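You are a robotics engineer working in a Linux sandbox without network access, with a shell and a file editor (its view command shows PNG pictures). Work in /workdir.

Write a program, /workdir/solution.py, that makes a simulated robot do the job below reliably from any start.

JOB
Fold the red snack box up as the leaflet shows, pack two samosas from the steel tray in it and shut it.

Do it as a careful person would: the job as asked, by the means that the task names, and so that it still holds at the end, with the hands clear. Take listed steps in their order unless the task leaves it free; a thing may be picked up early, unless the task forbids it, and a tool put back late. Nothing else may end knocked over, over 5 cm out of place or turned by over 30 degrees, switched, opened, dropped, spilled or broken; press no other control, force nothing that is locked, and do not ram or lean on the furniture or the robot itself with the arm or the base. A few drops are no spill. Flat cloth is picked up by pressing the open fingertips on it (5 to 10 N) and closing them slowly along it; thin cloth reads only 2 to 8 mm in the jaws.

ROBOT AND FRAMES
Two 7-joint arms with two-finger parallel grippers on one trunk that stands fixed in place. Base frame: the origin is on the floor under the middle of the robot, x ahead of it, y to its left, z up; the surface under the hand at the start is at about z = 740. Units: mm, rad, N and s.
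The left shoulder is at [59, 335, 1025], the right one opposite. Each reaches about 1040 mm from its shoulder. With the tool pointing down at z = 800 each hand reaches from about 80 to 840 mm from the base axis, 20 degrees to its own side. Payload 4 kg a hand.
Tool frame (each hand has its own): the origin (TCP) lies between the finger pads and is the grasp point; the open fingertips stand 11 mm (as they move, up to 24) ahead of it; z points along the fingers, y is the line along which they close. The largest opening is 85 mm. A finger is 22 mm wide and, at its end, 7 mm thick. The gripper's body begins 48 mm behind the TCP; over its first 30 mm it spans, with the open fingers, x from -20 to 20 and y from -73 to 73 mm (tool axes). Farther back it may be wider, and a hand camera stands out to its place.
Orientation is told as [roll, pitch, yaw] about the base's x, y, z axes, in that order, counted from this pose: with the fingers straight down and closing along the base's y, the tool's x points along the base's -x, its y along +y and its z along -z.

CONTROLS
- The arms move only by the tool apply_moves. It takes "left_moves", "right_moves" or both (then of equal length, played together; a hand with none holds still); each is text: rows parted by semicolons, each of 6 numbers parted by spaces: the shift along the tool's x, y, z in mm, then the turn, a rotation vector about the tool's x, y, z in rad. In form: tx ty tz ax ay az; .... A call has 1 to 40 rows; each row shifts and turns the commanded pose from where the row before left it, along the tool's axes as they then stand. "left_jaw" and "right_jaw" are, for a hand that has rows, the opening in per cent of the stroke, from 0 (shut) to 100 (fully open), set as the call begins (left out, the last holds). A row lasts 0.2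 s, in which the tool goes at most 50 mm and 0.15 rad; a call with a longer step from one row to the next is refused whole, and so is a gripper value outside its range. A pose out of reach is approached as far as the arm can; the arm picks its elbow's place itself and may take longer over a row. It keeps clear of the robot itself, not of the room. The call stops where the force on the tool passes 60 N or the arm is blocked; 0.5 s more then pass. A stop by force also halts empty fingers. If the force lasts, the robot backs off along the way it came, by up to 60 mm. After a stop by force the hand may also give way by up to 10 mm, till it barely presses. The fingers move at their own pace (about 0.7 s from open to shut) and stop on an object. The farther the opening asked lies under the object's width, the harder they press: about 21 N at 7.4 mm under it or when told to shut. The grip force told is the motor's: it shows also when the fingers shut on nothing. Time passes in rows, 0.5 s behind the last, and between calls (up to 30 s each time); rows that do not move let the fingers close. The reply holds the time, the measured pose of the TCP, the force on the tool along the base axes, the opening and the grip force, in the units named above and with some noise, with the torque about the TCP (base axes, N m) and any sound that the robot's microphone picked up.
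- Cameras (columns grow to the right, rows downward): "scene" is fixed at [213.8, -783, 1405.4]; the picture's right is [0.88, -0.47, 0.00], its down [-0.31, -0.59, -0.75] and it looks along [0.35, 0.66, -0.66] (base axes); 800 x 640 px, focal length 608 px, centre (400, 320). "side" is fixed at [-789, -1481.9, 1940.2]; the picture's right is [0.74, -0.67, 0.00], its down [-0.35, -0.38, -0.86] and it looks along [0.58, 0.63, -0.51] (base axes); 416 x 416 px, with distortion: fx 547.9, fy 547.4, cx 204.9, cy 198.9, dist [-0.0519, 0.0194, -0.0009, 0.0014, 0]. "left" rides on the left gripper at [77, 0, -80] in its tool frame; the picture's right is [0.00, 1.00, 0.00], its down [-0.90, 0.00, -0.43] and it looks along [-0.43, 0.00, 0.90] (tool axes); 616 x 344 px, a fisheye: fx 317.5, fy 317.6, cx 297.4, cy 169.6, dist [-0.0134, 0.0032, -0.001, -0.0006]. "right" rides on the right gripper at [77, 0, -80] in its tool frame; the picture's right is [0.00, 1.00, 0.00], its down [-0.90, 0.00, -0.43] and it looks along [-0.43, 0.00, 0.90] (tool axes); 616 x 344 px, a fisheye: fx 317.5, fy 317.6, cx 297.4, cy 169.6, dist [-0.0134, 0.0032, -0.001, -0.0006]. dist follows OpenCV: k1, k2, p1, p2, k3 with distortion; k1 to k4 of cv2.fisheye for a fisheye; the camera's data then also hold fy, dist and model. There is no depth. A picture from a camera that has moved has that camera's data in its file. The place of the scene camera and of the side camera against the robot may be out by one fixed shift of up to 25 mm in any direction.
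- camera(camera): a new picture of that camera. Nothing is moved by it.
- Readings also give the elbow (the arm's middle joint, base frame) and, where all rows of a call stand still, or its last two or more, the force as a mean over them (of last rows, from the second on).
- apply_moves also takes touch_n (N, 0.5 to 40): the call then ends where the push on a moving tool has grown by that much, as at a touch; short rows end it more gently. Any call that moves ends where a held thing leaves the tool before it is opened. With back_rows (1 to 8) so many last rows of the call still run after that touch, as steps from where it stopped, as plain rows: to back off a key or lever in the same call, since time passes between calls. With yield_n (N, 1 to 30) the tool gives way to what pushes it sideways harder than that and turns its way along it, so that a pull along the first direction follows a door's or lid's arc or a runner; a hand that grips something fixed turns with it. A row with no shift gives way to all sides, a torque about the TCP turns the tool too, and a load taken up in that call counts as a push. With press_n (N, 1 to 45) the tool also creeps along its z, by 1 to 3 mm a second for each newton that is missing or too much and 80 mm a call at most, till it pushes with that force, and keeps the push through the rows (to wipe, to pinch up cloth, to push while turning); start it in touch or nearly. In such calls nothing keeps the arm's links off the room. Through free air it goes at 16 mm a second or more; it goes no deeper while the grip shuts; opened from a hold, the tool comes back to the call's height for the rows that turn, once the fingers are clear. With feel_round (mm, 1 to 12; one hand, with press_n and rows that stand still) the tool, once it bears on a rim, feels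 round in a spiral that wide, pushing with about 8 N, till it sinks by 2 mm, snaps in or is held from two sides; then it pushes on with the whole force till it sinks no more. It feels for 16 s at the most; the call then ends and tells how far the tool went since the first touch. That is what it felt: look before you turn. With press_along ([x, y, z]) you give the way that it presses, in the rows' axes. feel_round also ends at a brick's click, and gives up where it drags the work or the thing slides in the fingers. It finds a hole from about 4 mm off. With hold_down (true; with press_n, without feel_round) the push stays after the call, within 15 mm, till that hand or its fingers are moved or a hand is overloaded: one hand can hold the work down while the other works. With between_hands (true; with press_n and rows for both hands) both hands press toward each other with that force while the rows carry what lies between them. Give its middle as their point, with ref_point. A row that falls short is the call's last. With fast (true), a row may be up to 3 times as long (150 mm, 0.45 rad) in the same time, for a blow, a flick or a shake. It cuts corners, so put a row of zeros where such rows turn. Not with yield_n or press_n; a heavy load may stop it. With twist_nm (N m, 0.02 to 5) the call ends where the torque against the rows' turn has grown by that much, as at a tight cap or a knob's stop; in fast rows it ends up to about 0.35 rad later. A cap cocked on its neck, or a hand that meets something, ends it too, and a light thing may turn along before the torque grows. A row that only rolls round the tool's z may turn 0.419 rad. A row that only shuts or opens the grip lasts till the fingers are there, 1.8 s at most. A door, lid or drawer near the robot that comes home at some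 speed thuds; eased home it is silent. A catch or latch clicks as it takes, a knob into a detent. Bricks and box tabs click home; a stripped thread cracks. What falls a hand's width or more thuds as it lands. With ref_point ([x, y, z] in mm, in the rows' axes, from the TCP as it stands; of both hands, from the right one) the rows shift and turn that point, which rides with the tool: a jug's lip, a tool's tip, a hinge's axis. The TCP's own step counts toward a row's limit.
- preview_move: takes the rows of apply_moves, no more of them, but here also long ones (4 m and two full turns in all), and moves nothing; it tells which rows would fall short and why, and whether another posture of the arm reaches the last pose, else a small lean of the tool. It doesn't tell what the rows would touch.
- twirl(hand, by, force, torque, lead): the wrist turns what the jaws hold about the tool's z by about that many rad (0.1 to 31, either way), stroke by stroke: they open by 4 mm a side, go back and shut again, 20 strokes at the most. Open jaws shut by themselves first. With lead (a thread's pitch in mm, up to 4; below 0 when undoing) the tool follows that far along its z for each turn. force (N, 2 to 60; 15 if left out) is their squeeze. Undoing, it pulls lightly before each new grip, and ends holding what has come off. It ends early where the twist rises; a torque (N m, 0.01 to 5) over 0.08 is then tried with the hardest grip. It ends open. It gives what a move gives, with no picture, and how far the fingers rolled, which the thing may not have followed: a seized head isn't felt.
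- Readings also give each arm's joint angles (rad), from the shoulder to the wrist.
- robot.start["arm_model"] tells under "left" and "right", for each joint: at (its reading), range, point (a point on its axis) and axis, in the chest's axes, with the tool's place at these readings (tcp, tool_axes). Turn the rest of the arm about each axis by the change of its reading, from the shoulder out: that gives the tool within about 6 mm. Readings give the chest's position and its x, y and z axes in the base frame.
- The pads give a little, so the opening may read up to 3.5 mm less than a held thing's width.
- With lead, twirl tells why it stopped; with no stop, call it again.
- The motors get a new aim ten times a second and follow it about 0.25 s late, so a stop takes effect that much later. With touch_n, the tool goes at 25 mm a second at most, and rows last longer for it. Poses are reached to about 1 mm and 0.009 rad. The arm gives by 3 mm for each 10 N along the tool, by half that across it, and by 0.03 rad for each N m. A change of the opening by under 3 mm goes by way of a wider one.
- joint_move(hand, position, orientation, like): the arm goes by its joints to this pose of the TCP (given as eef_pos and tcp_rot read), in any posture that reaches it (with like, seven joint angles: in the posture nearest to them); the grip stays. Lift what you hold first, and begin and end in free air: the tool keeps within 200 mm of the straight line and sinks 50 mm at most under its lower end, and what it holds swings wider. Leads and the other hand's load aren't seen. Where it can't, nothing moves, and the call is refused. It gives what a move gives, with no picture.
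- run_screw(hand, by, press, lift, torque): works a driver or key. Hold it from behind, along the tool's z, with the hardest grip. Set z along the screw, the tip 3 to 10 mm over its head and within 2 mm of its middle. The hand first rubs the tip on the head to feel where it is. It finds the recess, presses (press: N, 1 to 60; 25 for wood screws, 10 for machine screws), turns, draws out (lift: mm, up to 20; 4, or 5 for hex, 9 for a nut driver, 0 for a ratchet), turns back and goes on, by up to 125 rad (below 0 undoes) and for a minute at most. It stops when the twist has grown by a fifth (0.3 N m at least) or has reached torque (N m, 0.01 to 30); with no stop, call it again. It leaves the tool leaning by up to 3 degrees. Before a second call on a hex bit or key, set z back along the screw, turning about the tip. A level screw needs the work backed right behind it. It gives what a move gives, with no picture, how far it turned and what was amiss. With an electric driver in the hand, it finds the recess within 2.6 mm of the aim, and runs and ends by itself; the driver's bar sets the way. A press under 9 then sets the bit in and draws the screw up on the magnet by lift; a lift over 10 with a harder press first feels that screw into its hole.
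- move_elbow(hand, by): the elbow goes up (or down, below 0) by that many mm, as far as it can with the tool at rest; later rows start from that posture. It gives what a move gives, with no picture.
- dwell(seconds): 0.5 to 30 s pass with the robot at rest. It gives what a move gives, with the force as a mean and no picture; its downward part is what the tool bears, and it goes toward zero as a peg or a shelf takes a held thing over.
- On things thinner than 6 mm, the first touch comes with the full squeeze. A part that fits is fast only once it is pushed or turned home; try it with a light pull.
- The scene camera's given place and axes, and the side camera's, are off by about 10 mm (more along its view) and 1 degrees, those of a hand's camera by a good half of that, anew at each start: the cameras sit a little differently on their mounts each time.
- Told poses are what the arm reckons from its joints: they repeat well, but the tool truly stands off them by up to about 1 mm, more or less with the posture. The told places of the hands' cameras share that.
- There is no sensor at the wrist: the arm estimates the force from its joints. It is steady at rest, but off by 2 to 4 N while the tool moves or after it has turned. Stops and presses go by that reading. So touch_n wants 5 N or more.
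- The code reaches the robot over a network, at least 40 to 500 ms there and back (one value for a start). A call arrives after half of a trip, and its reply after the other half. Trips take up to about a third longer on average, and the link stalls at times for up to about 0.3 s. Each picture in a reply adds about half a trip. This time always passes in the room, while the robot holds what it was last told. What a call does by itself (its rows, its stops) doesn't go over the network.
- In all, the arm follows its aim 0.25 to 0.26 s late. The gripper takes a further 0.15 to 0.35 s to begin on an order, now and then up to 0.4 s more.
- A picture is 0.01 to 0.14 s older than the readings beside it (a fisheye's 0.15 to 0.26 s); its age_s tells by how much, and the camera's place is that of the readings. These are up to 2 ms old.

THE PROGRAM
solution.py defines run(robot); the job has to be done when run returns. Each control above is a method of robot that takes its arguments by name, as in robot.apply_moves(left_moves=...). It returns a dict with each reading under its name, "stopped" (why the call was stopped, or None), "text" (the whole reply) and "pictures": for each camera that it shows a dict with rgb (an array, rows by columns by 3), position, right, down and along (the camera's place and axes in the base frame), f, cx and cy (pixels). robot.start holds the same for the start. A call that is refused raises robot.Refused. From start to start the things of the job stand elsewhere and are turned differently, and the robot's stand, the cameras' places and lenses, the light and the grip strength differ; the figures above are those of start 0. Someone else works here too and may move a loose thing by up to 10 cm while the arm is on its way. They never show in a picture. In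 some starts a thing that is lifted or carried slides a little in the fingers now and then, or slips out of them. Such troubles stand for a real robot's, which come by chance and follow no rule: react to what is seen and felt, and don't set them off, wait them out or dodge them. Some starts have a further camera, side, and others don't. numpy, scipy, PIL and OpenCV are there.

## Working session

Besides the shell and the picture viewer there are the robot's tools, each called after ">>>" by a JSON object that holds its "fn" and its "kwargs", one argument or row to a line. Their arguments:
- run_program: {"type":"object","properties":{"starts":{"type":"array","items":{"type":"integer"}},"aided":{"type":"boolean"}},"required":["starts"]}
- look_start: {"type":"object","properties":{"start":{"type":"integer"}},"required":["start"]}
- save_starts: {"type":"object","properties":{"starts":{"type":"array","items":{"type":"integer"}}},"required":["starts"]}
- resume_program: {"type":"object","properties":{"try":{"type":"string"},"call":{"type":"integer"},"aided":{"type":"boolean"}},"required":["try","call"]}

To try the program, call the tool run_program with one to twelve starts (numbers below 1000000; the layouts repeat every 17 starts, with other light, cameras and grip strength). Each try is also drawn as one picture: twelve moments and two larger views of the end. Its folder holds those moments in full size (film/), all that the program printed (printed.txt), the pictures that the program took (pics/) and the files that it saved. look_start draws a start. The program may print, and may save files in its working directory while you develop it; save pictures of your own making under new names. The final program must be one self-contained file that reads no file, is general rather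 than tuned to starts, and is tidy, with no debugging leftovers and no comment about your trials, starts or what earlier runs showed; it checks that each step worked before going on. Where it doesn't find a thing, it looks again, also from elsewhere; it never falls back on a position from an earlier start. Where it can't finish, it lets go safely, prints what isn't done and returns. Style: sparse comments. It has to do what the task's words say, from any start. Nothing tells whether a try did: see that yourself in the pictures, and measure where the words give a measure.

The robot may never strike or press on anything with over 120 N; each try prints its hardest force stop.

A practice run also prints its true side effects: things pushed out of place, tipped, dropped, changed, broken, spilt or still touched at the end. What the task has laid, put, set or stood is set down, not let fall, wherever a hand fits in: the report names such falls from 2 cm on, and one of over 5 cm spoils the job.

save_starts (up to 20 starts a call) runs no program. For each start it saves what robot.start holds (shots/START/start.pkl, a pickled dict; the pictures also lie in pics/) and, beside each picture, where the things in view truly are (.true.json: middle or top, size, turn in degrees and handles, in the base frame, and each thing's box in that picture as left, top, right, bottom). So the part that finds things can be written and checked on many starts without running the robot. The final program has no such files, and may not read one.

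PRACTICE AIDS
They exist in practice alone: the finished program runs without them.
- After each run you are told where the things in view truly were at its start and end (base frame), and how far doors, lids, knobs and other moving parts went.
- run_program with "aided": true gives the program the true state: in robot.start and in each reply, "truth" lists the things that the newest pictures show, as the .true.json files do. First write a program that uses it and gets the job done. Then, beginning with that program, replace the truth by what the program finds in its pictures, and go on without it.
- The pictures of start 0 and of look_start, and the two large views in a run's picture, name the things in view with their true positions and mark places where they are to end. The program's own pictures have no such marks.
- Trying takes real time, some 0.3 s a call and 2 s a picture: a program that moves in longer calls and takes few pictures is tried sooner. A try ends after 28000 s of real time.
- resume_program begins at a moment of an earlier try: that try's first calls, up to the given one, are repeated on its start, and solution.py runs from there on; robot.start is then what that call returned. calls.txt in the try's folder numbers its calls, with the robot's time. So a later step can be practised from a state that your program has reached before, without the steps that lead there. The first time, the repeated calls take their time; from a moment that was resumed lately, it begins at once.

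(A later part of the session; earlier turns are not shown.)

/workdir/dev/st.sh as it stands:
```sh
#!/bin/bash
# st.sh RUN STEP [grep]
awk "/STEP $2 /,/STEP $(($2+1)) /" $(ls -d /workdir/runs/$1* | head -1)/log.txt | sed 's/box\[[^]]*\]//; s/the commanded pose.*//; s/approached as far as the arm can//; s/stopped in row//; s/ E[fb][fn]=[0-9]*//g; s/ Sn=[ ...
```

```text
truly, at the start (base frame, mm): red snack box middle [404.0, -208.0, 741.0], turned 178.0 degrees; samosa middle [395.0, 133.0, 753.0], turned 48.0 degrees; red snack box inside top [404.0, -210.0, 743.0], turned 178.0 degrees; samosa middle [327.0, 180.0, 753.0], turned -112.0 degrees; red snack box left back ear middle [522.0, -327.0, 741.0], turned to 0.0 degrees (shut 90.0, open 0.0); red snack box left side middle [525.0, -211.0, 741.0], turned to 0.0 degrees (shut 90.0, open 0.0); leaflet middle [694.0, -152.0, 873.0], turned -90.0 degrees; steel tray middle [361.0, 155.0, 745.0], turned -124.0 degrees; red baby t-shirt middle [673.0, 267.0, 760.0], its own corners (two of the hem, then the upper outer ends) [[629.0, 288.0, 741.0], [661.0, 284.0, 742.0], [611.0, 297.0, 743.0], [704.0, 213.0, 741.0]], the middle of its top edge [681.0, 336.0, 742.0], 28% lying open; red snack box back wall middle [401.0, -324.0, 741.0], turned to -0.0 degrees (shut 90.0, open 0.0); red snack box left lid wing middle [508.0, -441.0, 741.0], turned to 0.0 degrees (shut 90.0, open 0.0); red snack box left front ear middle [528.0, -94.0, 741.0], turned to -0.0 degrees (shut 90.0, open 0.0); red snack box lid middle [397.0, -435.0, 741.0], turned to 0.0 degrees (shut 90.0, open 0.0); red snack box inner wall middle [409.0, -36.0, 741.0], turned to 0.0 degrees (shut 90.0, open 0.0); red snack box front wall middle [407.0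, -92.0, 741.0], turned to -0.0 degrees (shut 90.0, open 0.0); red snack box wall top middle [408.0, -64.0, 741.0], turned to -0.0 degrees (shut 90.0, open 0.0)
truly, at the end (base frame, mm): red snack box middle [423.0, -198.0, 741.0], turned 180.0 degrees; red snack box inside top [423.0, -199.0, 743.0], turned 180.0 degrees; samosa middle [393.0, -215.0, 752.0], turned -122.0 degrees; red snack box wall top middle [423.0, -109.0, 790.0], turned to 91.5 degrees (shut 90.0, open 0.0); red snack box right front ear middle [355.0, -109.0, 766.0], turned to 89.6 degrees (shut 90.0, open 0.0); red snack box front wall middle [423.0, -106.0, 766.0], turned to 89.4 degrees (shut 90.0, open 0.0); red snack box inner wall middle [423.0, -113.0, 766.0], turned to 87.7 degrees (shut 90.0, open 0.0); red snack box lid flap middle [423.0, -117.0, 766.0], turned to 85.8 degrees (shut 90.0, open 0.0); red snack box right back ear middle [353.0, -286.0, 766.0], turned to 89.4 degrees (shut 90.0, open 0.0); red snack box back wall middle [423.0, -290.0, 766.0], turned to 87.5 degrees (shut 90.0, open 0.0); red snack box lid middle [423.0, -205.0, 788.0], turned to 93.9 degrees (shut 90.0, open 0.0); red snack box left front ear middle [490.0, -109.0, 766.0], turned to 89.6 degrees (shut 90.0, open 0.0); red snack box right lid wing middle [331.0, -202.0, 769.0], turned to 91.6 degrees (shut 90.0, open 0.0); red snack box right side middle [326.0, -198.0, 766.0], turned to 89.5 degrees (shut 90.0, open 0.0); red snack box left back ear middle [492.0, -286.0, 766.0], turned to 89.4 degrees (shut 90.0, open 0.0); red snack box left lid wing middle [513.0, -202.0, 769.0], turned to 93.4 degrees (shut 90.0, open 0.0)
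truly, parts that move: red snack box left back ear turns from 90 (shut) to 0 (open) degrees: 0 at the start, -9.6 to 152.2 on the way, 89.4 at the end; red snack box left side turns from 90 (shut) to 0 (open) degrees: 0 at the start, 0 to 139.2 on the way, 89.5 at the end; red snack box back wall turns from 90 (shut) to 0 (open) degrees: -0 at the start, -2.2 to 90.9 on the way, 87.5 at the end; red snack box left lid wing turns from 90 (shut) to 0 (open) degrees: 0 at the start, 0 to 159.5 on the way, 93.4 at the end; red snack box left front ear turns from 90 (shut) to 0 (open) degrees: -0 at the start, -9.6 to 136.4 on the way, 89.6 at the end; red snack box lid turns from 90 (shut) to 0 (open) degrees: 0 at the start, -1.1 to 93.9 on the way, 93.9 at the end; red snack box inner wall turns from 90 (shut) to 0 (open) degrees: 0 at the start, 0 to 109 on the way, 87.7 at the end; red snack box front wall turns from 90 (shut) to 0 (open) degrees: -0 at the start, -0.1 to 90.1 on the way, 89.4 at the end
retreat at 210
retry lock the front wall (3,)
retry lock the front wall (6,)
retry raise the back wall (3,)
The box is folded, holds two samosas and is shut.

start 268: the program ran to its end; ended at 1061 s after 430 calls; force stops 0; side effects: none; picture: runs/066_start268/film.png
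truly, at the start (base frame, mm): red snack box middle [329.0, -44.0, 741.0], turned -178.0 degrees; samosa middle [449.0, 274.0, 753.0], turned 26.0 degrees; red snack box inside top [330.0, -45.0, 743.0], turned -178.0 degrees; samosa middle [429.0, 355.0, 753.0], turned -174.0 degrees; steel tray middle [440.0, 316.0, 745.0], turned 14.0 degrees; red snack box left side middle [451.0, -39.0, 741.0], turned to 0.0 degrees (shut 90.0, open 0.0); red snack box front wall middle [325.0, 72.0, 741.0], turned to -0.0 degrees (shut 90.0, open 0.0); red snack box back wall middle [334.0, -160.0, 741.0], turned to -0.0 degrees (shut 90.0, open 0.0); red snack box left front ear middle [446.0, 78.0, 741.0], turned to -0.0 degrees (shut 90.0, open 0.0); red snack box left back ear middle [455.0, -155.0, 741.0], turned to 0.0 degrees (shut 90.0, open 0.0); red snack box wall top middle [324.0, 100.0, 741.0], turned to -0.0 degrees (shut 90.0, open 0.0); red snack box right side middle [208.0, -48.0, 741.0], turned to 0.0 degrees (shut 90.0, open 0.0); red snack box inner wall middle [323.0, 128.0, 741.0], turned to 0.0 degrees (shut 90.0, open 0.0); red snack box right front ear middle [204.0, 69.0, 741.0], turned to -0.0 degrees (shut 90.0, open 0.0); red snack box right back ear middle [213.0, -164.0, 741.0], turned to 0.0 degrees (shut 90.0, open 0.0); red baby t-shirt middle [673.0, 417.0, 760.0], its own corners (two of the hem, then the upper outer ends) [[629.0, 438.0, 741.0], [661.0, 435.0, 742.0], [611.0, 448.0, 743.0], [704.0, 363.0, 741.0]], the middle of its top edge [680.0, 486.0, 742.0], 28% lying open
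truly, at the end (base frame, mm): red snack box middle [420.0, -41.0, 741.0], turned -178.0 degrees; samosa middle [449.0, -36.0, 752.0], turned 61.0 degrees; red snack box inside top [420.0, -43.0, 743.0], turned -178.0 degrees; samosa middle [382.0, -50.0, 752.0], turned -178.0 degrees; red snack box wall top middle [417.0, 47.0, 791.0], turned to 87.9 degrees (shut 90.0, open 0.0); red snack box right front ear middle [350.0, 45.0, 766.0], turned to 89.6 degrees (shut 90.0, open 0.0); red snack box front wall middle [417.0, 51.0, 766.0], turned to 89.4 degrees (shut 90.0, open 0.0); red snack box inner wall middle [417.0, 44.0, 767.0], turned to 91.5 degrees (shut 90.0, open 0.0); red snack box lid flap middle [417.0, 39.0, 767.0], turned to 85.8 degrees (shut 90.0, open 0.0); red snack box back wall middle [423.0, -134.0, 766.0], turned to 87.5 degrees (shut 90.0, open 0.0); red snack box right back ear middle [354.0, -132.0, 766.0], turned to 89.5 degrees (shut 90.0, open 0.0); red snack box lid middle [420.0, -48.0, 789.0], turned to 93.6 degrees (shut 90.0, open 0.0); red snack box left front ear middle [485.0, 49.0, 766.0], turned to 89.6 degrees (shut 90.0, open 0.0); red snack box right lid wing middle [329.0, -49.0, 770.0], turned to 91.0 degrees (shut 90.0, open 0.0); red snack box right side middle [323.0, -45.0, 766.0], turned to 89.4 degrees (shut 90.0, open 0.0); red snack box left back ear middle [492.0, -127.0, 766.0], turned to 89.4 degrees (shut 90.0, open 0.0)
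truly, parts that move: red snack box left side turns from 90 (shut) to 0 (open) degrees: 0 at the start, 0 to 138.9 on the way, 89.4 at the end; red snack box front wall turns from 90 (shut) to 0 (open) degrees: -0 at the start, -0.1 to 90.6 on the way, 89.4 at the end; red snack box back wall turns from 90 (shut) to 0 (open) degrees: -0 at the start, -2.2 to 90.6 on the way, 87.5 at the end; red snack box left front ear turns from 90 (shut) to 0 (open) degrees: -0 at the start, -9 to 137.9 on the way, 89.6 at the end; red snack box left back ear turns from 90 (shut) to 0 (open) degrees: 0 at the start, -9 to 154.9 on the way, 89.4 at the end; red snack box wall top turns from 90 (shut) to 0 (open) degrees: -0 at the start, -0 to 92.7 on the way, 87.9 at the end; red snack box right side turns from 90 (shut) to 0 (open) degrees: 0 at the start, -0.1 to 140.3 on the way, 89.4 at the end; red snack box inner wall turns from 90 (shut) to 0 (open) degrees: 0 at the start, 0 to 121.6 on the way, 91.5 at the end
The box is folded, holds two samosas and is shut.

start 286: the program ran to its end; ended at 813 s after 405 calls; force stops 0; side effects: none; picture: runs/066_start286/film.png
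truly, at the start (base frame, mm): red snack box middle [411.0, -46.0, 741.0], turned -178.0 degrees; samosa middle [455.0, 287.0, 753.0], turned -8.0 degrees; red snack box inside top [411.0, -48.0, 743.0], turned -178.0 degrees; samosa middle [484.0, 365.0, 753.0], turned 152.0 degrees; steel tray middle [471.0, 327.0, 745.0], turned -20.0 degrees; red baby t-shirt middle [723.0, 417.0, 760.0], its own corners (two of the hem, then the upper outer ends) [[679.0, 438.0, 741.0], [711.0, 434.0, 742.0], [661.0, 447.0, 743.0], [754.0, 363.0, 741.0]], the middle of its top edge [731.0, 486.0, 742.0], 28% lying open; red snack box back wall middle [415.0, -162.0, 741.0], turned to -0.0 degrees (shut 90.0, open 0.0); red snack box left side middle [532.0, -42.0, 741.0], turned to 0.0 degrees (shut 90.0, open 0.0); red snack box left back ear middle [536.0, -158.0, 741.0], turned to 0.0 degrees (shut 90.0, open 0.0); red snack box inner wall middle [406.0, 125.0, 741.0], turned to 0.0 degrees (shut 90.0, open 0.0); red snack box left front ear middle [528.0, 75.0, 741.0], turned to -0.0 degrees (shut 90.0, open 0.0); red snack box front wall middle [408.0, 70.0, 741.0], turned to -0.0 degrees (shut 90.0, open 0.0); red snack box right side middle [290.0, -50.0, 741.0], turned to 0.0 degrees (shut 90.0, open 0.0); red snack box right back ear middle [294.0, -166.0, 741.0], turned to 0.0 degrees (shut 90.0, open 0.0); red snack box wall top middle [407.0, 98.0, 741.0], turned to -0.0 degrees (shut 90.0, open 0.0); red snack box lid middle [419.0, -273.0, 741.0], turned to 0.0 degrees (shut 90.0, open 0.0)
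truly, at the end (base frame, mm): red snack box middle [420.0, -44.0, 741.0], turned -175.0 degrees; samosa middle [465.0, -34.0, 752.0], turned -54.0 degrees; red snack box inside top [420.0, -45.0, 743.0], turned -175.0 degrees; samosa middle [376.0, -65.0, 752.0], turned 126.0 degrees; red snack box wall top middle [412.0, 44.0, 791.0], turned to 86.2 degrees (shut 90.0, open 0.0); red snack box right front ear middle [345.0, 38.0, 766.0], turned to 89.6 degrees (shut 90.0, open 0.0); red snack box front wall middle [412.0, 48.0, 766.0], turned to 89.4 degrees (shut 90.0, open 0.0); red snack box inner wall middle [412.0, 41.0, 767.0], turned to 93.0 degrees (shut 90.0, open 0.0); red snack box lid flap middle [413.0, 36.0, 767.0], turned to 86.1 degrees (shut 90.0, open 0.0); red snack box right back ear middle [359.0, -138.0, 766.0], turned to 89.6 degrees (shut 90.0, open 0.0); red snack box back wall middle [429.0, -136.0, 766.0], turned to 87.5 degrees (shut 90.0, open 0.0); red snack box lid middle [421.0, -51.0, 789.0], turned to 93.6 degrees (shut 90.0, open 0.0); red snack box left front ear middle [479.0, 51.0, 766.0], turned to 89.6 degrees (shut 90.0, open 0.0); red snack box right lid wing middle [329.0, -56.0, 770.0], turned to 88.8 degrees (shut 90.0, open 0.0); red snack box right side middle [324.0, -53.0, 766.0], turned to 89.4 degrees (shut 90.0, open 0.0); red snack box left back ear middle [497.0, -125.0, 766.0], turned to 89.5 degrees (shut 90.0, open 0.0)
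truly, parts that move: red snack box back wall turns from 90 (shut) to 0 (open) degrees: -0 at the start, -2.1 to 90.5 on the way, 87.5 at the end; red snack box left side turns from 90 (shut) to 0 (open) degrees: 0 at the start, 0 to 138.8 on the way, 89.4 at the end; red snack box left back ear turns from 90 (shut) to 0 (open) degrees: 0 at the start, -8.8 to 153.6 on the way, 89.5 at the end; red snack box inner wall turns from 90 (shut) to 0 (open) degrees: 0 at the start, 0 to 121 on the way, 93 at the end; red snack box left front ear turns from 90 (shut) to 0 (open) degrees: -0 at the start, -8.8 to 136.6 on the way, 89.6 at the end; red snack box front wall turns from 90 (shut) to 0 (open) degrees: -0 at the start, -0.1 to 90.8 on the way, 89.4 at the end; red snack box right side turns from 90 (shut) to 0 (open) degrees: 0 at the start, 0 to 140.5 on the way, 89.4 at the end; red snack box right back ear turns from 90 (shut) to 0 (open) degrees: 0 at the start, -12.3 to 161.5 on the way, 89.6 at the end
The box is folded, holds two samosas and is shut.

start 305: the program ran to its end; ended at 1092 s after 514 calls; force stops 0; side effects: none; picture: runs/066_start305/film.png
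truly, at the start (base frame, mm): red snack box middle [426.0, -112.0, 741.0], turned -164.0 degrees; samosa middle [417.0, 172.0, 753.0], turned 30.0 degrees; red snack box inside top [426.0, -113.0, 743.0], turned -164.0 degrees; samosa middle [393.0, 252.0, 753.0], turned -170.0 degrees; red snack box left back ear middle [574.0, -190.0, 741.0], turned to 0.0 degrees (shut 90.0, open 0.0); red snack box back wall middle [457.0, -224.0, 741.0], turned to -0.0 degrees (shut 90.0, open 0.0); red snack box left side middle [542.0, -79.0, 741.0], turned to 0.0 degrees (shut 90.0, open 0.0); leaflet middle [734.0, -87.0, 873.0], turned -90.0 degrees; red snack box left lid wing middle [596.0, -303.0, 741.0], turned to 0.0 degrees (shut 90.0, open 0.0); red snack box lid middle [488.0, -330.0, 741.0], turned to 0.0 degrees (shut 90.0, open 0.0); steel tray middle [406.0, 213.0, 745.0], turned 18.0 degrees; red snack box right back ear middle [341.0, -256.0, 741.0], turned to 0.0 degrees (shut 90.0, open 0.0); red snack box right side middle [309.0, -145.0, 741.0], turned to 0.0 degrees (shut 90.0, open 0.0); red snack box left front ear middle [510.0, 34.0, 741.0], turned to -0.0 degrees (shut 90.0, open 0.0); red snack box front wall middle [394.0, 0.0, 741.0], turned to -0.0 degrees (shut 90.0, open 0.0); red snack box right lid wing middle [382.0, -364.0, 741.0], turned to 0.0 degrees (shut 90.0, open 0.0)
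truly, at the end (base frame, mm): red snack box middle [429.0, -91.0, 741.0], turned -178.0 degrees; samosa middle [458.0, -85.0, 752.0], turned 62.0 degrees; red snack box inside top [429.0, -92.0, 743.0], turned -178.0 degrees; samosa middle [391.0, -97.0, 752.0], turned -179.0 degrees; red snack box wall top middle [427.0, -2.0, 791.0], turned to 88.5 degrees (shut 90.0, open 0.0); red snack box right front ear middle [359.0, -4.0, 766.0], turned to 89.6 degrees (shut 90.0, open 0.0); red snack box front wall middle [427.0, 1.0, 766.0], turned to 89.4 degrees (shut 90.0, open 0.0); red snack box inner wall middle [427.0, -6.0, 767.0], turned to 90.7 degrees (shut 90.0, open 0.0); red snack box lid flap middle [427.0, -10.0, 767.0], turned to 86.0 degrees (shut 90.0, open 0.0); red snack box right back ear middle [363.0, -181.0, 766.0], turned to 89.5 degrees (shut 90.0, open 0.0); red snack box back wall middle [432.0, -183.0, 766.0], turned to 87.5 degrees (shut 90.0, open 0.0); red snack box lid middle [430.0, -98.0, 789.0], turned to 93.6 degrees (shut 90.0, open 0.0); red snack box left front ear middle [494.0, 0.0, 766.0], turned to 89.6 degrees (shut 90.0, open 0.0); red snack box right lid wing middle [340.0, -97.0, 770.0], turned to 97.6 degrees (shut 90.0, open 0.0); red snack box right side middle [333.0, -93.0, 766.0], turned to 89.4 degrees (shut 90.0, open 0.0); red snack box left back ear middle [501.0, -177.0, 766.0], turned to 89.5 degrees (shut 90.0, open 0.0)
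truly, parts that move: red snack box left back ear turns from 90 (shut) to 0 (open) degrees: 0 at the start, -10.2 to 153.4 on the way, 89.5 at the end; red snack box back wall turns from 90 (shut) to 0 (open) degrees: -0 at the start, -2.3 to 90.8 on the way, 87.5 at the end; red snack box left side turns from 90 (shut) to 0 (open) degrees: 0 at the start, 0 to 139.5 on the way, 89.4 at the end; red snack box left lid wing turns from 90 (shut) to 0 (open) degrees: 0 at the start, 0 to 164.9 on the way, 96.5 at the end; red snack box lid turns from 90 (shut) to 0 (open) degrees: 0 at the start, -1.1 to 93.6 on the way, 93.6 at the end; red snack box right back ear turns from 90 (shut) to 0 (open) degrees: 0 at the start, -12 to 159.1 on the way, 89.5 at the end; red snack box right side turns from 90 (shut) to 0 (open) degrees: 0 at the start, -0.1 to 140.3 on the way, 89.4 at the end; red snack box left front ear turns from 90 (shut) to 0 (open) degrees: -0 at the start, -10.2 to 136.3 on the way, 89.6 at the end
retry lock the front wall (3,)
retreat at 247
retry lock the front wall (6,)
retry raise the back wall (3,)
The box is folded, holds two samosas and is shut.
```

```bash
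cd /workdir; cp -r src /tmp/src_066; for r in runs/066_*; do echo $r $(awk '/STEP 6 /,/STEP 7 /' $r/log.txt | grep -E 'fold_front' | sed -n '4p;7p;8p;10p' | sed 's/Sf=[0-9]*//; s/Sn=[0-9]*//' | while read l; do echo "$l" | grep -oE ' (F|T|I)=-?[0-9]+' | sort | tr -d '\n'; echo -n ' |'; done) $(awk '/STEP 5 /,/STEP 6 /' $r/log.txt | grep LOOK | tail -1 | grep -oE '(S[fn]|Ef[fn])=[0-9()]*' | tr '\n' ' '); done
```

```text
runs/066_start103 F=5 I=15 T=37 | F=88 I=12 T=38 | F=91 I=88 T=30 | F=51 I=53 T=20 | Sf=79 Sn=82 Eff=80 Efn=77
runs/066_start121 F=5 I=15 T=38 | F=85 I=12 T=42 | F=92 I=69 T=33 | F=51 I=42 T=28 | Sf=80 Sn=81 Eff=79 Efn=76
runs/066_start139 F=2 I=16 T=38 | F=91 I=11 T=35 | I=87 T=30 | F=52 I=52 T=20 | Sf=80 Sn=82 Eff=80 Efn=77
runs/066_start157 F=2 I=15 T=38 | F=83 I=13 T=45 | F=87 I=35 T=84 | F=50 I=17 T=49 | Sf=79 Sn=81 Eff=79 Efn=77
runs/066_start175 F=3 I=16 T=36 | F=86 I=14 T=40 | F=90 I=86 T=29 | F=51 I=52 T=20 | Sf=78 Sn=83 Eff=78 Efn=75
runs/066_start194 F=5 I=16 T=36 | F=86 I=13 T=40 | F=91 I=72 T=32 | F=51 I=43 T=27 | Sf=79 Sn=82 Eff=80 Efn=76
runs/066_start214 F=5 I=14 T=37 | F=85 I=10 T=44 | F=87 I=24 T=94 | F=50 I=10 T=54 | Sf=79 Sn=82 Eff=78 Efn=77
runs/066_start232 F=3 I=16 T=35 | F=86 I=14 T=39 | F=89 I=83 T=34 | F=50 I=51 T=20 | Sf=81 Sn=81 Eff=79 Efn=76
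runs/066_start250 F=5 I=14 T=37 | F=86 I=10 T=42 | I=27 T=91 | F=50 I=12 T=53 | Sf=79 Sn=81 Eff=78 Efn=77
runs/066_start268 F=6 I=14 T=36 | F=85 I=12 T=43 | F=90 I=84 T=37 | F=51 I=50 T=22 | Sf=81 Sn=81 Eff=80 Efn=77
runs/066_start286 F=5 I=18 T=35 | F=91 I=13 T=32 | I=89 T=25 | F=51 I=54 T=18 | Sf=80 Sn=81 Eff=78 Efn=77
runs/066_start305 F=4 I=16 T=37 | F=90 I=11 T=35 | F=91 I=75 T=28 | F=52 I=48 T=23 | Sf=80 Sn=81 Eff=79 Efn=78
```

```bash
cd /workdir && dev/st.sh 066_start175 14 190 | head -70
```

```text
STEP 14 call 355 pack two samosas t=747
356 look_in_box:1206 l[-58.  29. 156.] F[ 1.  1. -0.] o85   
357 samosas_seen:1190 l[-58.  29. 157.] F[ 1.  1. -1.] o85   
SAMOSAS #358 [] true [(array([329. ,  82.8, 753. ]), 46.0, 0), (array([388.5, 162.9, 753. ]), 6.0, 0)]
359 find_loose_samosa:1212 l[  0. 300. 218.] F[ 0.  0. -2.] o85   
360 samosas_seen:1190 l[  0. 300. 219.] F[ 0.  0. -2.] o85   
SAMOSAS #361 [(array([388.4, 162.6]), np.int64(5)), (array([330.9,  82.6]), np.int64(45))] true [(array([329. ,  82.8, 753. ]), 46.0, 0), (array([388.5, 162.9, 753. ]), 6.0, 0)]
362 pick_samosa:1236 l[-97. 423. 105.] F[ 1.  0. -0.] o76   
363 samosas_seen:1190 l[-97. 423. 105.] F[ 1.  0. -1.] o76   
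SAMOSAS #364 [(array([388.4, 162.6]), np.int64(5)), (array([331.4,  83.6]), np.int64(45))] true [(array([329. ,  82.8, 753. ]), 46.0, 0), (array([388.5, 162.9, 753. ]), 6.0, 0)]
365 pick_samosa:1242 l[-100.  438.   55.] F[1. 0. 0.] o76   
366 pick_samosa:1243 l[-100.  438.   12.] F[ 0. -0.  1.] o76   
367 pick_samosa:1245 l[-99. 438.   6.] F[-0. -0. -0.] o56   
368 pick_samosa:1246 l[-99. 438.  37.] F[-2. -0. -2.] o56   
369 place_samosa:1261 l[46. -6. 69.] F[ 0. -0. -0.] o56   
370 place_samosa:1262 l[47. -5. 25.] F[-0. -0.  1.] o56   
371 place_samosa:1263 l[49. -5. 11.] F[ 2. -0.  4.] o56   
372 place_samosa:1266 l[48. -5. 13.] F[ 0. -0. -1.] o69   
373 pack_samosas:1280 l[45. -6. 89.] F[ 0.  1. -2.] o69   
374 look_in_box:1206 l[-56.  30. 156.] F[-0.  0. -2.] o85   
375 samosas_seen:1190 l[-56.  30. 155.] F[-0.  0. -2.] o85   
SAMOSAS #376 [(array([ 499.9, -288.7]), np.int64(90))] true [(array([ 499.7, -289.1,  752. ]), 87.0, 0), (array([329. ,  82.8, 753. ]), 46.0, 0)]
377 find_loose_samosa:1212 l[ -0. 301. 220.] F[-0.  1. -2.] o85   
378 samosas_seen:1190 l[ -0. 301. 219.] F[-0.  1. -2.] o85   
SAMOSAS #379 [(array([ 500.9, -289.9]), np.int64(90)), (array([330.9,  82.6]), np.int64(45))] true [(array([ 499.7, -289.1,  752. ]), 87.0, 0), (array([329. ,  82.8, 753. ]), 46.0, 0)]
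380 pick_samosa:1236 l[ 39.  34. 119.] F[ 0.  2. -1.] o76   left hand out of reach, : row 8 (row 8: joint 4 at its end (1 is at the shoulder); short by 6.0 mm and 0.0 rad) 
381 pick_samosa:1236 l[ 40.  32. 118.] F[ 0.  2. -1.] o76   left hand out of reach, : row 1 (row 1: joint 4 at its end (1 is at the shoulder); short by 18.0 mm and 0.0 rad) 
RETREAT <run_path>.OutOfReach: a place is out of reach
382 retreat:1341 l[ 40.  32. 121.] F[ 0.  2. -1.] o85   
383 retreat:1342 l[ 39.  34. 138.] F[-0.  1. -2.] o85   left hand out of reach, : row 3 (row 3: joint 4 at its end (1 is at the shoulder); short by 9.0 mm and 0.0 rad) 
384 retreat:1341 r[ -40. -190.  329.] F[-2. -1.  2.] o85   
385 retreat:1342 r[ -40. -190.  389.] F[-3. -1. -1.] o85   
LOOK #396  err[ 0.4 -0.1  0.3] Sf=90 F=89 T=85(91) I=95(88) B=41(38) Lid=32(34) Wf=93 Wn=94 Tk=51 sup 0.95/797
RETRY 14
397 look_in_box:1206 l[-58.  30. 156.] F[ 1.  1. -2.] o85   
398 samosas_seen:1190 l[-58.  30. 156.] F[ 1.  1. -2.] o85   
SAMOSAS #399 [(array([ 499.8, -288.7]), np.int64(90))] true [(array([ 499.7, -289.1,  752. ]), 87.0, 0), (array([329. ,  82.8, 753. ]), 46.0, 0)]
400 find_loose_samosa:1212 l[ -0. 300. 219.] F[-1.  1. -1.] o85   
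401 samosas_seen:1190 l[ -0. 300. 219.] F[-1.  1. -1.] o85   
SAMOSAS #402 [(array([ 502.7, -289.9]), np.int64(90)), (array([332.7,  82.6]), np.int64(45))] true [(array([ 499.7, -289.1,  752. ]), 87.0, 0), (array([329. ,  82.8, 753. ]), 46.0, 0)]
403 pick_samosa:1236 l[ 43.  38. 119.] F[-1.  1. -0.] o76   left hand out of reach, : row 8 (row 8: joint 4 at its end (1 is at the shoulder); short by 8.0 mm and 0.0 rad) 
404 pick_samosa:1236 l[ 43.  35. 118.] F[-0.  1. -1.] o76   left hand out of reach, : row 1 (row 1: joint 4 at its end (1 is at the shoulder); short by 19.0 mm and 0.0 rad) 
RETREAT <run_path>.OutOfReach: a place is out of reach
405 retreat:1341 l[ 43.  35. 121.] F[-0.  0. -2.] o85   
406 retreat:1342 l[ 41.  37. 138.] F[ 0.  1. -2.] o85   left hand out of reach, : row 3 (row 3: joint 4 at its end (1 is at the shoulder); short by 9.0 mm and 0.0 rad) 
407 retreat:1341 r[ -40. -190.  329.] F[-2.  0.  0.] o85   
408 retreat:1342 r[ -41. -190.  390.] F[-2. -0.  0.] o85   
LOOK #419  err[ 0.4 -0.2  0.3] Sf=89 F=89 T=85(91) I=95(88) B=41(38) Lid=31(34) Wf=92 Wn=97(94) Tk=51 sup 0.94/789
RETRY 14
420 look_in_box:1206 l[-58.  30. 156.] F[-0.  0. -0.] o85   
421 samosas_seen:1190 l[-57.  30. 156.] F[-0.  0. -1.] o85   
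SAMOSAS #422 [(array([ 499.8, -288.8]), np.int64(90))] true [(array([ 499.7, -289.1,  752. ]), 87.0, 0), (array([329. ,  82.8, 753. ]), 46.0, 0)]
423 find_loose_samosa:1212 l[  1. 300. 219.] F[ 0.  0. -2.] o85   
424 samosas_seen:1190 l[  1. 300. 219.] F[-0. -0. -2.] o85   
SAMOSAS #425 [(array([ 502.8, -289.9]), np.int64(90)), (array([330.3,  82.6]), np.int64(45))] true [(array([ 499.7, -289.1,  752. ]), 87.0, 0), (array([329. ,  82.8, 753. ]), 46.0, 0)]
426 pick_samosa:1236 l[ 43.  37. 119.] F[-1.  0. -2.] o76   left hand out of reach, : row 8 (row 8: joint 4 at its end (1 is at the shoulder); short by 7.0 mm and 0.0 rad) 
427 pick_samosa:1236 l[ 43.  35. 117.] F[-1.  1. -3.] o76   left hand out of reach, : row 1 (row 1: joint 4 at its end (1 is at the shoulder); short by 19.0 mm and 0.0 rad) 
RETREAT <run_path>.OutOfReach: a place is out of reach
428 retreat:1341 l[ 43.  35. 121.] F[-0.  1. -2.] o85   
429 retreat:1342 l[ 41.  36. 140.] F[ 1.  1. -3.] o85   left hand out of reach, : row 3 (row 3: joint 4 at its end (1 is at the shoulder); short by 11.0 mm and 0.0 rad) 
430 retreat:1341 r[ -40. -190.  328.] F[-2. -1.  2.] o85   
431 retreat:1342 r[ -40. -190.  389.] F[-3. -1. -0.] o85   
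LOOK #442  err[ 0.5 -0.1  0.3] Sf=90(90) F=89 T=85(91) I=95(88) B=41(38) Lid=31(34) Wf=92 Wn=97(94) Tk=51 sup 0.93/785
RETRY 14
443 look_in_box:1206 l[-58.  30. 156.] F[ 1.  1. -2.] o85   
444 samosas_seen:1190 l[-58.  30. 156.] F[ 1.  1. -2.] o85   
SAMOSAS #445 [(array([ 499.9, -288.7]), np.int64(90))] true [(array([ 499.7, -289.1,  752. ]), 87.0, 0), (array([329. ,  82.8, 753. ]), 46.0, 0)]
446 find_loose_samosa:1212 l[  1. 300. 219.] F[-2.  1. -2.] o85   
447 samosas_seen:1190 l[  1. 300. 219.] F[-1.  2. -2.] o85   
SAMOSAS #448 [(array([ 500.6, -289.9]), np.int64(90)), (array([330.6,  82.6]), np.int64(45))] true [(array([ 499.7, -289.1,  752. ]), 87.0, 0), (array([329. ,  82.8, 753. ]), 46.0, 0)]
```

```bash
cd /workdir && dev/st.sh 066_start305 7 130; dev/st.sh 066_start305 8 130
```

```text
STEP 7 call 181 lock the front wall t=401
182 lock_front:869 l[-48. 184. 107.] F[ 1. -1.  0.] o52   
LOOK #185  err[-0.3 -0.8 -0.2] Sf=82(81)(93) F=50 T=20(23) I=50 sup 0.68/108
186 lock_front:871 l[-48. 167.  52.] F[-1. -0.  1.] o52   
187 lock_front:872 l[-48.  75.  48.] F[-1.  3.  3.] o53 Sf=80 F=86 I=56 T=26  
188 pinch:853 l[-48.  74.  43.] F[-2.  2.  0.] o49 F=87 I=63 T=30  
189 pinch:853 l[-48.  74.  41.] F[-1.  1.  4.] o45 Sf=80 F=88 I=75 T=27  
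190 pinch:853 l[-48.  74.  39.] F[-1.  2.  8.] o41 F=89 I=87 T=23  
191 pinch:853 l[-48.  76.  36.] F[-2.  3. 11.] o37 Sf=82 F=88 I=96 T=24  
192 pinch:853 l[-48.  78.  33.] F[-2.  1. 13.] o32 Sf=83 I=103 T=27  
193 pinch:853 l[-48.  81.  31.] F[-2.  2. 14.] o27 Sf=85 I=109 T=33  
194 pinch:853 l[-48.  83.  28.] F[-2. -2. 12.] o21 Sf=86 I=113 T=39  
195 shut:857 l[-47.  89.  24.] F[-2.  2. 11.] o9 Sf=88 F=91 I=121 T=58  
197 lock_front:883 r[71. 85. 70.] F[ 1. -3.  1.] o0   
198 lock_front:884 r[71. 84. 54.] F[-5. -3. 29.] o0 I=119 T=61  
199 lock_front:886 l[-48.  88.  24.] F[-1. -2.  0.] o16 F=89 I=88 T=80  
200 lock_front:886 l[-48.  88.  24.] F[-3.  1.  2.] o15 I=95 T=75  
201 lock_front:886 l[-47.  88.  24.] F[-1.  1.  0.] o15   
202 lock_front:886 l[-47.  88.  24.] F[-2.  2. -1.] o11 F=90 I=107 T=70  
203 lock_front:886 l[-47.  88.  24.] F[-0.  0. -0.] o13 I=109  
204 lock_front:889 r[72. 85. 53.] F[-5. -6. 38.] o0 B=-1  tilt1 
205 lock_front:890 r[73. 85. 53.] F[-5. -5. 37.] o0   tilt1 
206 lock_front:891 r[ 81.  62. 100.] F[ 2. -2. -1.] o0 B=0 I=105 T=65  
208 lock_front:893 l[-47.  88.  27.] F[-1. -1.  1.] o50 F=86 I=85 T=52  
LOOK #217 * err[ 0.  -1.8 -0.3] Sf=83(82)(82)(89)(93) F=49(52) T=37(42) I=77(70) sup 0.88/730
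RETRY 7
222 lock_front:869 l[-48. 185. 112.] F[-0. -1.  0.] o48   
LOOK #225  err[-0.1 -1.1 -0.2] Sf=84(82)(82)(93) F=51 T=37(42) I=77(70) sup 0.82/141
226 lock_front:871 l[-47. 158.  58.] F[-1. -1. -1.] o48   
227 lock_front:872 l[-47.  75.  42.] F[-0.  4.  1.] o49 Sf=82 F=86 I=66 T=38  
228 pinch:853 l[-47.  76.  39.] F[ 1.  1. -0.] o55 F=74 I=74 T=33  
229 pinch:853 l[-47.  77.  37.] F[1. 0. 4.] o50 Sf=85 F=76 I=105 T=8  
230 pinch:853 l[-46.  76.  34.] F[-1. -0.  8.] o48 Sf=87 F=77 I=108 T=10  
231 pinch:853 l[-46.  76.  32.] F[ 1. -2.  8.] o46 Sf=89 F=78 I=114 T=8  
232 pinch:853 l[-46.  76.  30.] F[-1. -5. 10.] o44 Sf=90 F=79 I=118 T=6  
233 pinch:853 l[-46.  76.  30.] F[ -0. -12.  10.] o44   
234 shut:857 l[-46.  77.  27.] F[  1. -12.   8.] o45 F=82 I=122  
235 pinch:853 l[-46.  75.  27.] F[ 4. -7. -2.] o44 F=81 I=118 T=10  
236 pinch:853 l[-47.  76.  31.] F[ 1.  1. -4.] o47 F=75 I=106 T=17  
237 pinch:853 l[-47.  80.  33.] F[  3. -16.  -6.] o47 F=73  tilt1 
238 pinch:853 l[-47.  81.  33.] F[  2. -12.   0.] o46 F=74 I=113 T=8  
239 pinch:853 l[-47.  81.  33.] F[ -0. -14.  -1.] o46   
240 pinch:853 l[-47.  82.  33.] F[ -1. -13.   1.] o46 F=75 I=116 T=5  
241 lock_front:878 l[-47.  82.  33.] F[ -2. -15.   2.] o46   
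242 pinch:853 l[-47.  83.  34.] F[-0. -1.  2.] o46 F=72 I=115  
243 pinch:853 l[-47.  82.  34.] F[-0. 10.  5.] o46   
244 pinch:853 l[-47.  80.  32.] F[-1.  5.  7.] o45 F=76 I=119 T=3  
245 pinch:853 l[-47.  79.  31.] F[-0.  1. 10.] o45 Sf=91 F=78 I=121 T=2  
246 pinch:853 l[-47.  79.  30.] F[-1. -6. 12.] o44  
247 shut:857 l[-46.  81.  27.] F[ 1. -6. 10.] o47 F=80 I=119 T=6  
RETREAT <run_path>.Blocked: the inner wall jams
248 retreat:1341 l[-48.  81.  37.] F[-0.  0. -1.] o85 Sf=82 F=57 I=71 T=18  
249 retreat:1342 l[-60.  88.  90.] F[-0. -1. -1.] o85 F=52  
LOOK #261 * err[ 0.2 -0.9 -0.3] Sf=82(81)(81) F=49(52) T=25(18) I=66(71) sup 0.90/656
RETRY 7
266 lock_front:869 l[-48. 185. 112.] F[-1. -1. -0.] o48   
LOOK #269  err[ 0.4  0.2 -0.3] Sf=83(81)(81) F=48(52) T=26(18) I=67(71) sup 0.75/132
270 lock_front:871 l[-48. 159.  58.] F[ 0. -0. -1.] o48   
271 lock_front:872 l[-47.  75.  44.] F[1. 3. 1.] o48 Sf=80 F=83 I=73 T=26  
272 pinch:853 l[-47.  75.  40.] F[ 0. -0.  1.] o44 Sf=82 F=85 I=86 T=21  
273 pinch:853 l[-47.  76.  36.] F[-1.  0. -0.] o39 Sf=83 F=86 T=31   2 (left hand): the held thing left the tool; 
274 pinch:853 l[-48.  75.  34.] F[-1. -1.  1.] o40 I=88 T=32  
275 pinch:853 l[-48.  75.  31.] F[-1. -5.  2.] o41 Sf=85 I=94  
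276 pinch:853 l[-48.  79.  26.] F[-1. -1.  3.] o28 Sf=85 F=89 I=105 T=39  
277 pinch:853 l[-48.  81.  24.] F[-1. -3.  4.] o23 I=110 T=44  
278 pinch:853 l[-49.  85.  20.] F[ 0. -3.  0.] o14 Sf=88 F=90 I=120 T=50   3 (left hand): the held thing left the tool; 
279 pinch:853 l[-49.  85.  19.] F[-2. -4.  0.] o15 T=51  
280 shut:857 l[-48.  87.  17.] F[-2. -5.  1.] o9 I=122 T=58  
282 lock_front:883 r[72. 85. 70.] F[ 0. -3.  2.] o0   
283 lock_front:884 r[73. 84. 53.] F[-6. -8. 36.] o0 B=-1 I=119 T=61  tilt1 
284 lock_front:886 l[-48.  89.  17.] F[-1. -2. -1.] o14 F=90 I=109 T=70  tilt1 
285 lock_front:886 l[-47.  89.  17.] F[-1.  0. -1.] o10 B=-1 T=71  
286 lock_front:886 l[-47.  89.  17.] F[ 0. -1. -1.] o13 Sf=89 F=90 I=91 T=90  tilt1 heard: click, click 
287 lock_front:889 r[74. 84. 50.] F[-5. -6. 33.] o0 I=90 T=91  tilt1 
288 lock_front:890 r[75. 84. 49.] F[-4. -6. 32.] o0 I=87 T=94  
289 lock_front:891 r[ 83.  62. 101.] F[ 2. -3. -1.] o0 T=92  
291 lock_front:893 l[-48.  89.  20.] F[-0. -0. -1.] o50   
LOOK #301 * err[-0.4 -1.  -0.2] Sf=90 F=88 T=87(92) I=96(87) sup 0.91/773
STEP 8 call 301 raise the back wall t=640
STEP 8 call 301 raise the back wall t=640
302 fold_back:915 l[-1. 89. 91.] F[-2. -0.  0.] o40   
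303 fold_back:916 r[  -0. -384.   83.] F[ 0. -3. -1.] o0   
LOOK #306  err[-0.8  0.4 -0.1] Sf=90(89) F=89 T=85(92) I=95(87) sup 0.84/247
307 fold_back:918 l[-0. 89. 24.] F[-1. -0. -0.] o40   
308 fold_back:919 l[ 0. 88. 22.] F[-1.  1. -0.] o10 I=88  
309 fold_back:920 l[ 0. 92. 22.] F[ 1. -0. -1.] o10 B=-2 Lid=-1  tilt8 
310 fold_back:921 r[   1. -342.   12.] F[ 1. -4. -0.] o0   tilt8 
311 fold_back:922 l[ 1. 89. 23.] F[-1. -1. -1.] o10 Lid=5  
312 fold_back:923 l[ 1. 88. 24.] F[-1. -1. -2.] o34 Lid=3 T=90  
313 fold_back:924 l[-0. 88. 94.] F[-1. -1. -2.] o34   
318 fold_back:930 r[   2. -106.  188.] F[ 1. -3.  1.] o0 B=39 Lid=57 Tk=1  
319 fold_back:931 r[   2. -189.    9.] F[ 1. -3. -1.] o0 B=22 Lid=31  
320 fold_back:932 r[  3. -98.  42.] F[-0. -9. 11.] o0 B=75 Lid=28  
321 fold_back:934 r[  3. -98.  42.] F[-0. -8. 10.] o0   
322 fold_back:935 r[   1. -269.   45.] F[ 2. -2. -2.] o0 B=33 Lid=25  
323 fold_back:936 r[  20. -281.  300.] F[-0. -2.  0.] o0   
LOOK #330 * err[ 0.7 -1.  -0.7] Sf=90(89) F=89 T=85(90) I=95(89) B=32 Lid=27 sup 0.86/348
RETRY 8
331 fold_back:928 r[   1. -343.   12.] F[-0. -3. -0.] o0   
332 fold_back:930 r[   1. -106.  188.] F[ 1. -3. -1.] o0 B=56 Lid=43  
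333 fold_back:931 r[   0. -188.    9.] F[ 2. -4.  0.] o0 B=33 Lid=25  
334 fold_back:932 r[   1. -100.   36.] F[ -4. -16.  -1.] o0 B=91 Lid=28  
335 fold_back:934 r[  2. -99.  36.] F[ -3. -15.  -1.] o0  
336 fold_back:935 r[   1. -268.   44.] F[ 1. -2. -1.] o0 B=44  
337 fold_back:936 r[  21. -280.  300.] F[ 1. -3. -0.] o0   
LOOK #344 * err[ 1.   1.2 -0.7] Sf=90 F=89 T=85(90) I=95(89) B=40(44) Lid=31(27) sup 0.73/220
STEP 9 call 344 bend the far wing t=741
```

```bash
cd /workdir && dev/st.sh 066_start250 8 130; for r in 157 214 250; do echo == $r; dev/st.sh 066_start$r 7 110 | grep -E 'LOOK.*\*|RETR|shut:|click'; done
```

```text
STEP 8 call 301 raise the back wall t=661
302 fold_back:915 l[ 0. 89. 91.] F[ 0. -0. -2.] o40   
303 fold_back:916 r[  -0. -385.   84.] F[-0. -0.  1.] o0   
LOOK #306  err[-1.   0.2  0.1] Sf=90 F=89 T=85(94) I=95(85) sup 0.90/232
307 fold_back:918 l[-1. 87. 25.] F[ 0. -0. -1.] o40   
308 fold_back:919 l[-0. 88. 22.] F[-1.  0. -2.] o10 I=87  
309 fold_back:920 l[-0. 92. 22.] F[ 0. -2. -0.] o10 B=-2 Lid=-1  tilt8 
310 fold_back:921 r[   1. -343.   12.] F[-1. -2.  1.] o0   tilt8 
311 fold_back:922 l[ 0. 87. 22.] F[1. 2. 1.] o10 Lid=5  
312 fold_back:923 l[ 0. 87. 23.] F[ 1.  1. -1.] o34 Lid=3 T=92  
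313 fold_back:924 l[-1. 89. 94.] F[ 2. -1. -3.] o34   
318 fold_back:930 r[   1. -106.  186.] F[-1. -1.  1.] o0 B=52 Lid=43 Tk=1  
319 fold_back:931 r[   1. -189.    7.] F[-2. -0.  3.] o0 B=28 Lid=23  
320 fold_back:932 r[  2. -99.  35.] F[ 0. -4.  0.] o0 B=76 Lid=19  
321 fold_back:934 r[  2. -99.  35.] F[ 2. -5.  2.] o0   
322 fold_back:935 r[   1. -269.   43.] F[-0.  1.  1.] o0 B=33 Lid=18  
323 fold_back:936 r[  21. -279.  299.] F[-1.  1. -1.] o0   
LOOK #330 * err[-0.6  0.1 -0.1] Sf=90 F=90 T=85(92) I=95(87) B=32 Lid=19 sup 0.96/389
RETRY 8
331 fold_back:928 r[   0. -344.   12.] F[ 1.  0. -0.] o0   
332 fold_back:930 r[  -1. -106.  187.] F[-0. -2.  2.] o0 B=57 Lid=42  
333 fold_back:931 r[  -1. -189.    9.] F[-0. -1.  0.] o0 B=33 Lid=22  
334 fold_back:932 r[  -0. -102.   36.] F[ -4. -16.   0.] o0 B=91 Lid=25  
335 fold_back:934 r[   1. -101.   36.] F[ -3. -14.  -1.] o0  
336 fold_back:935 r[  -1. -269.   44.] F[-1.  0.  0.] o0 B=43 Lid=24  
337 fold_back:936 r[  20. -279.  300.] F[-1. -2. -2.] o0   
LOOK #344 * err[-1.   1.  -0.3] Sf=90 F=90 T=85(92) I=95(87) B=41 Lid=26 sup 0.94/345
STEP 9 call 344 bend the far wing t=762
== 157
210 shut:857 l[-48.  85.  23.] F[-3.  0. 14.] o20   
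224 shut:857 l[-48.  86.  22.] F[-2.  1. 10.] o19 I=72  
RETREAT <run_path>.Blocked: the inner wall jams
LOOK #237 * err[ 0.6 -2.1  0.4] Sf=82(90) F=49 T=47(56) I=55(43) sup 0.90/709
RETRY 7
256 shut:857 l[-48.  86.  22.] F[-2. -1.  8.] o17 I=82 T=83  
LOOK #279 * err[-0.5 -2.1  0.4] Sf=84(82) F=50 T=51(55) I=63(56) sup 0.87/693
RETRY 7
296 shut:857 l[-47.  88.  20.] F[-0.  2.  7.] o14 I=98 T=73  
300 lock_front:886 l[-47.  87.  19.] F[ 1.  0. -2.] o13 I=87 T=93 B=-2 Sf=90  tilt1 heard: click, click 
LOOK #315 * err[ 0.1 -1.7  0.6] Sf=90 F=88 T=92(95) I=92(84) sup 0.93/807
== 214
196 shut:857 l[-47.  84.  25.] F[-3. -2. 12.] o19   
210 shut:857 l[-48.  85.  21.] F[-3. -7.  8.] o19   
RETREAT <run_path>.Blocked: the inner wall jams
LOOK #223 * err[ 0.2 -1.6 -0.1] Sf=81(88)(94) F=49 T=51(57) I=50(42) sup 0.92/719
RETRY 7
242 shut:857 l[-48.  85.  22.] F[-2. -7. 10.] o18   
255 shut:857 l[-47.  86.  21.] F[-2. -3.  9.] o16   
LOOK #278 * err[ 0.6 -1.3  0.1] Sf=83(81) F=50 T=62(56) I=48(54) sup 0.90/721
RETRY 7
298 shut:857 l[-48.  86.  19.] F[-0.  1.  2.] o14 T=72 I=101   2 (left hand): the held thing left the tool; 
299 shut:857 l[-48.  86.  19.] F[-2.  2.  5.] o13 T=71 I=103  
302 lock_front:884 r[73. 84. 53.] F[-6. -1. 38.] o0 B=-1 T=81 I=99  tilt1 heard: click, click 
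LOOK #317 * err[ 0.  -1.2 -0. ] Sf=90(94) F=88 T=90(94) I=93(86) sup 0.95/799
== 250
197 shut:857 l[-47.  83.  25.] F[-1.  2.  8.] o19   
210 shut:857 l[-48.  84.  23.] F[1. 1. 8.] o18 I=74  
RETREAT <run_path>.Blocked: the inner wall jams
LOOK #223 * err[-0.8 -0.9 -0.2] Sf=82 F=50 T=34(56) I=68(44) sup 0.95/761
RETRY 7
242 shut:857 l[-48.  86.  21.] F[-3. -4.  6.] o17 I=86 T=81  
LOOK #264 * err[-1.  -1.2 -0.4] Sf=83(81)(81)(92) F=50 T=41(56) I=71(54) sup 0.90/748
RETRY 7
282 shut:857 l[-48.  89.  19.] F[-3.  6.  5.] o9 I=109 F=90 T=71  
285 lock_front:884 r[73. 84. 52.] F[-7. -3. 40.] o0 B=-1 I=97 T=83  tilt1 heard: click, click 
LOOK #301 * err[-1.3 -0.7  0. ] Sf=90(92) F=88 T=90(94) I=92(85) sup 0.97/797
```

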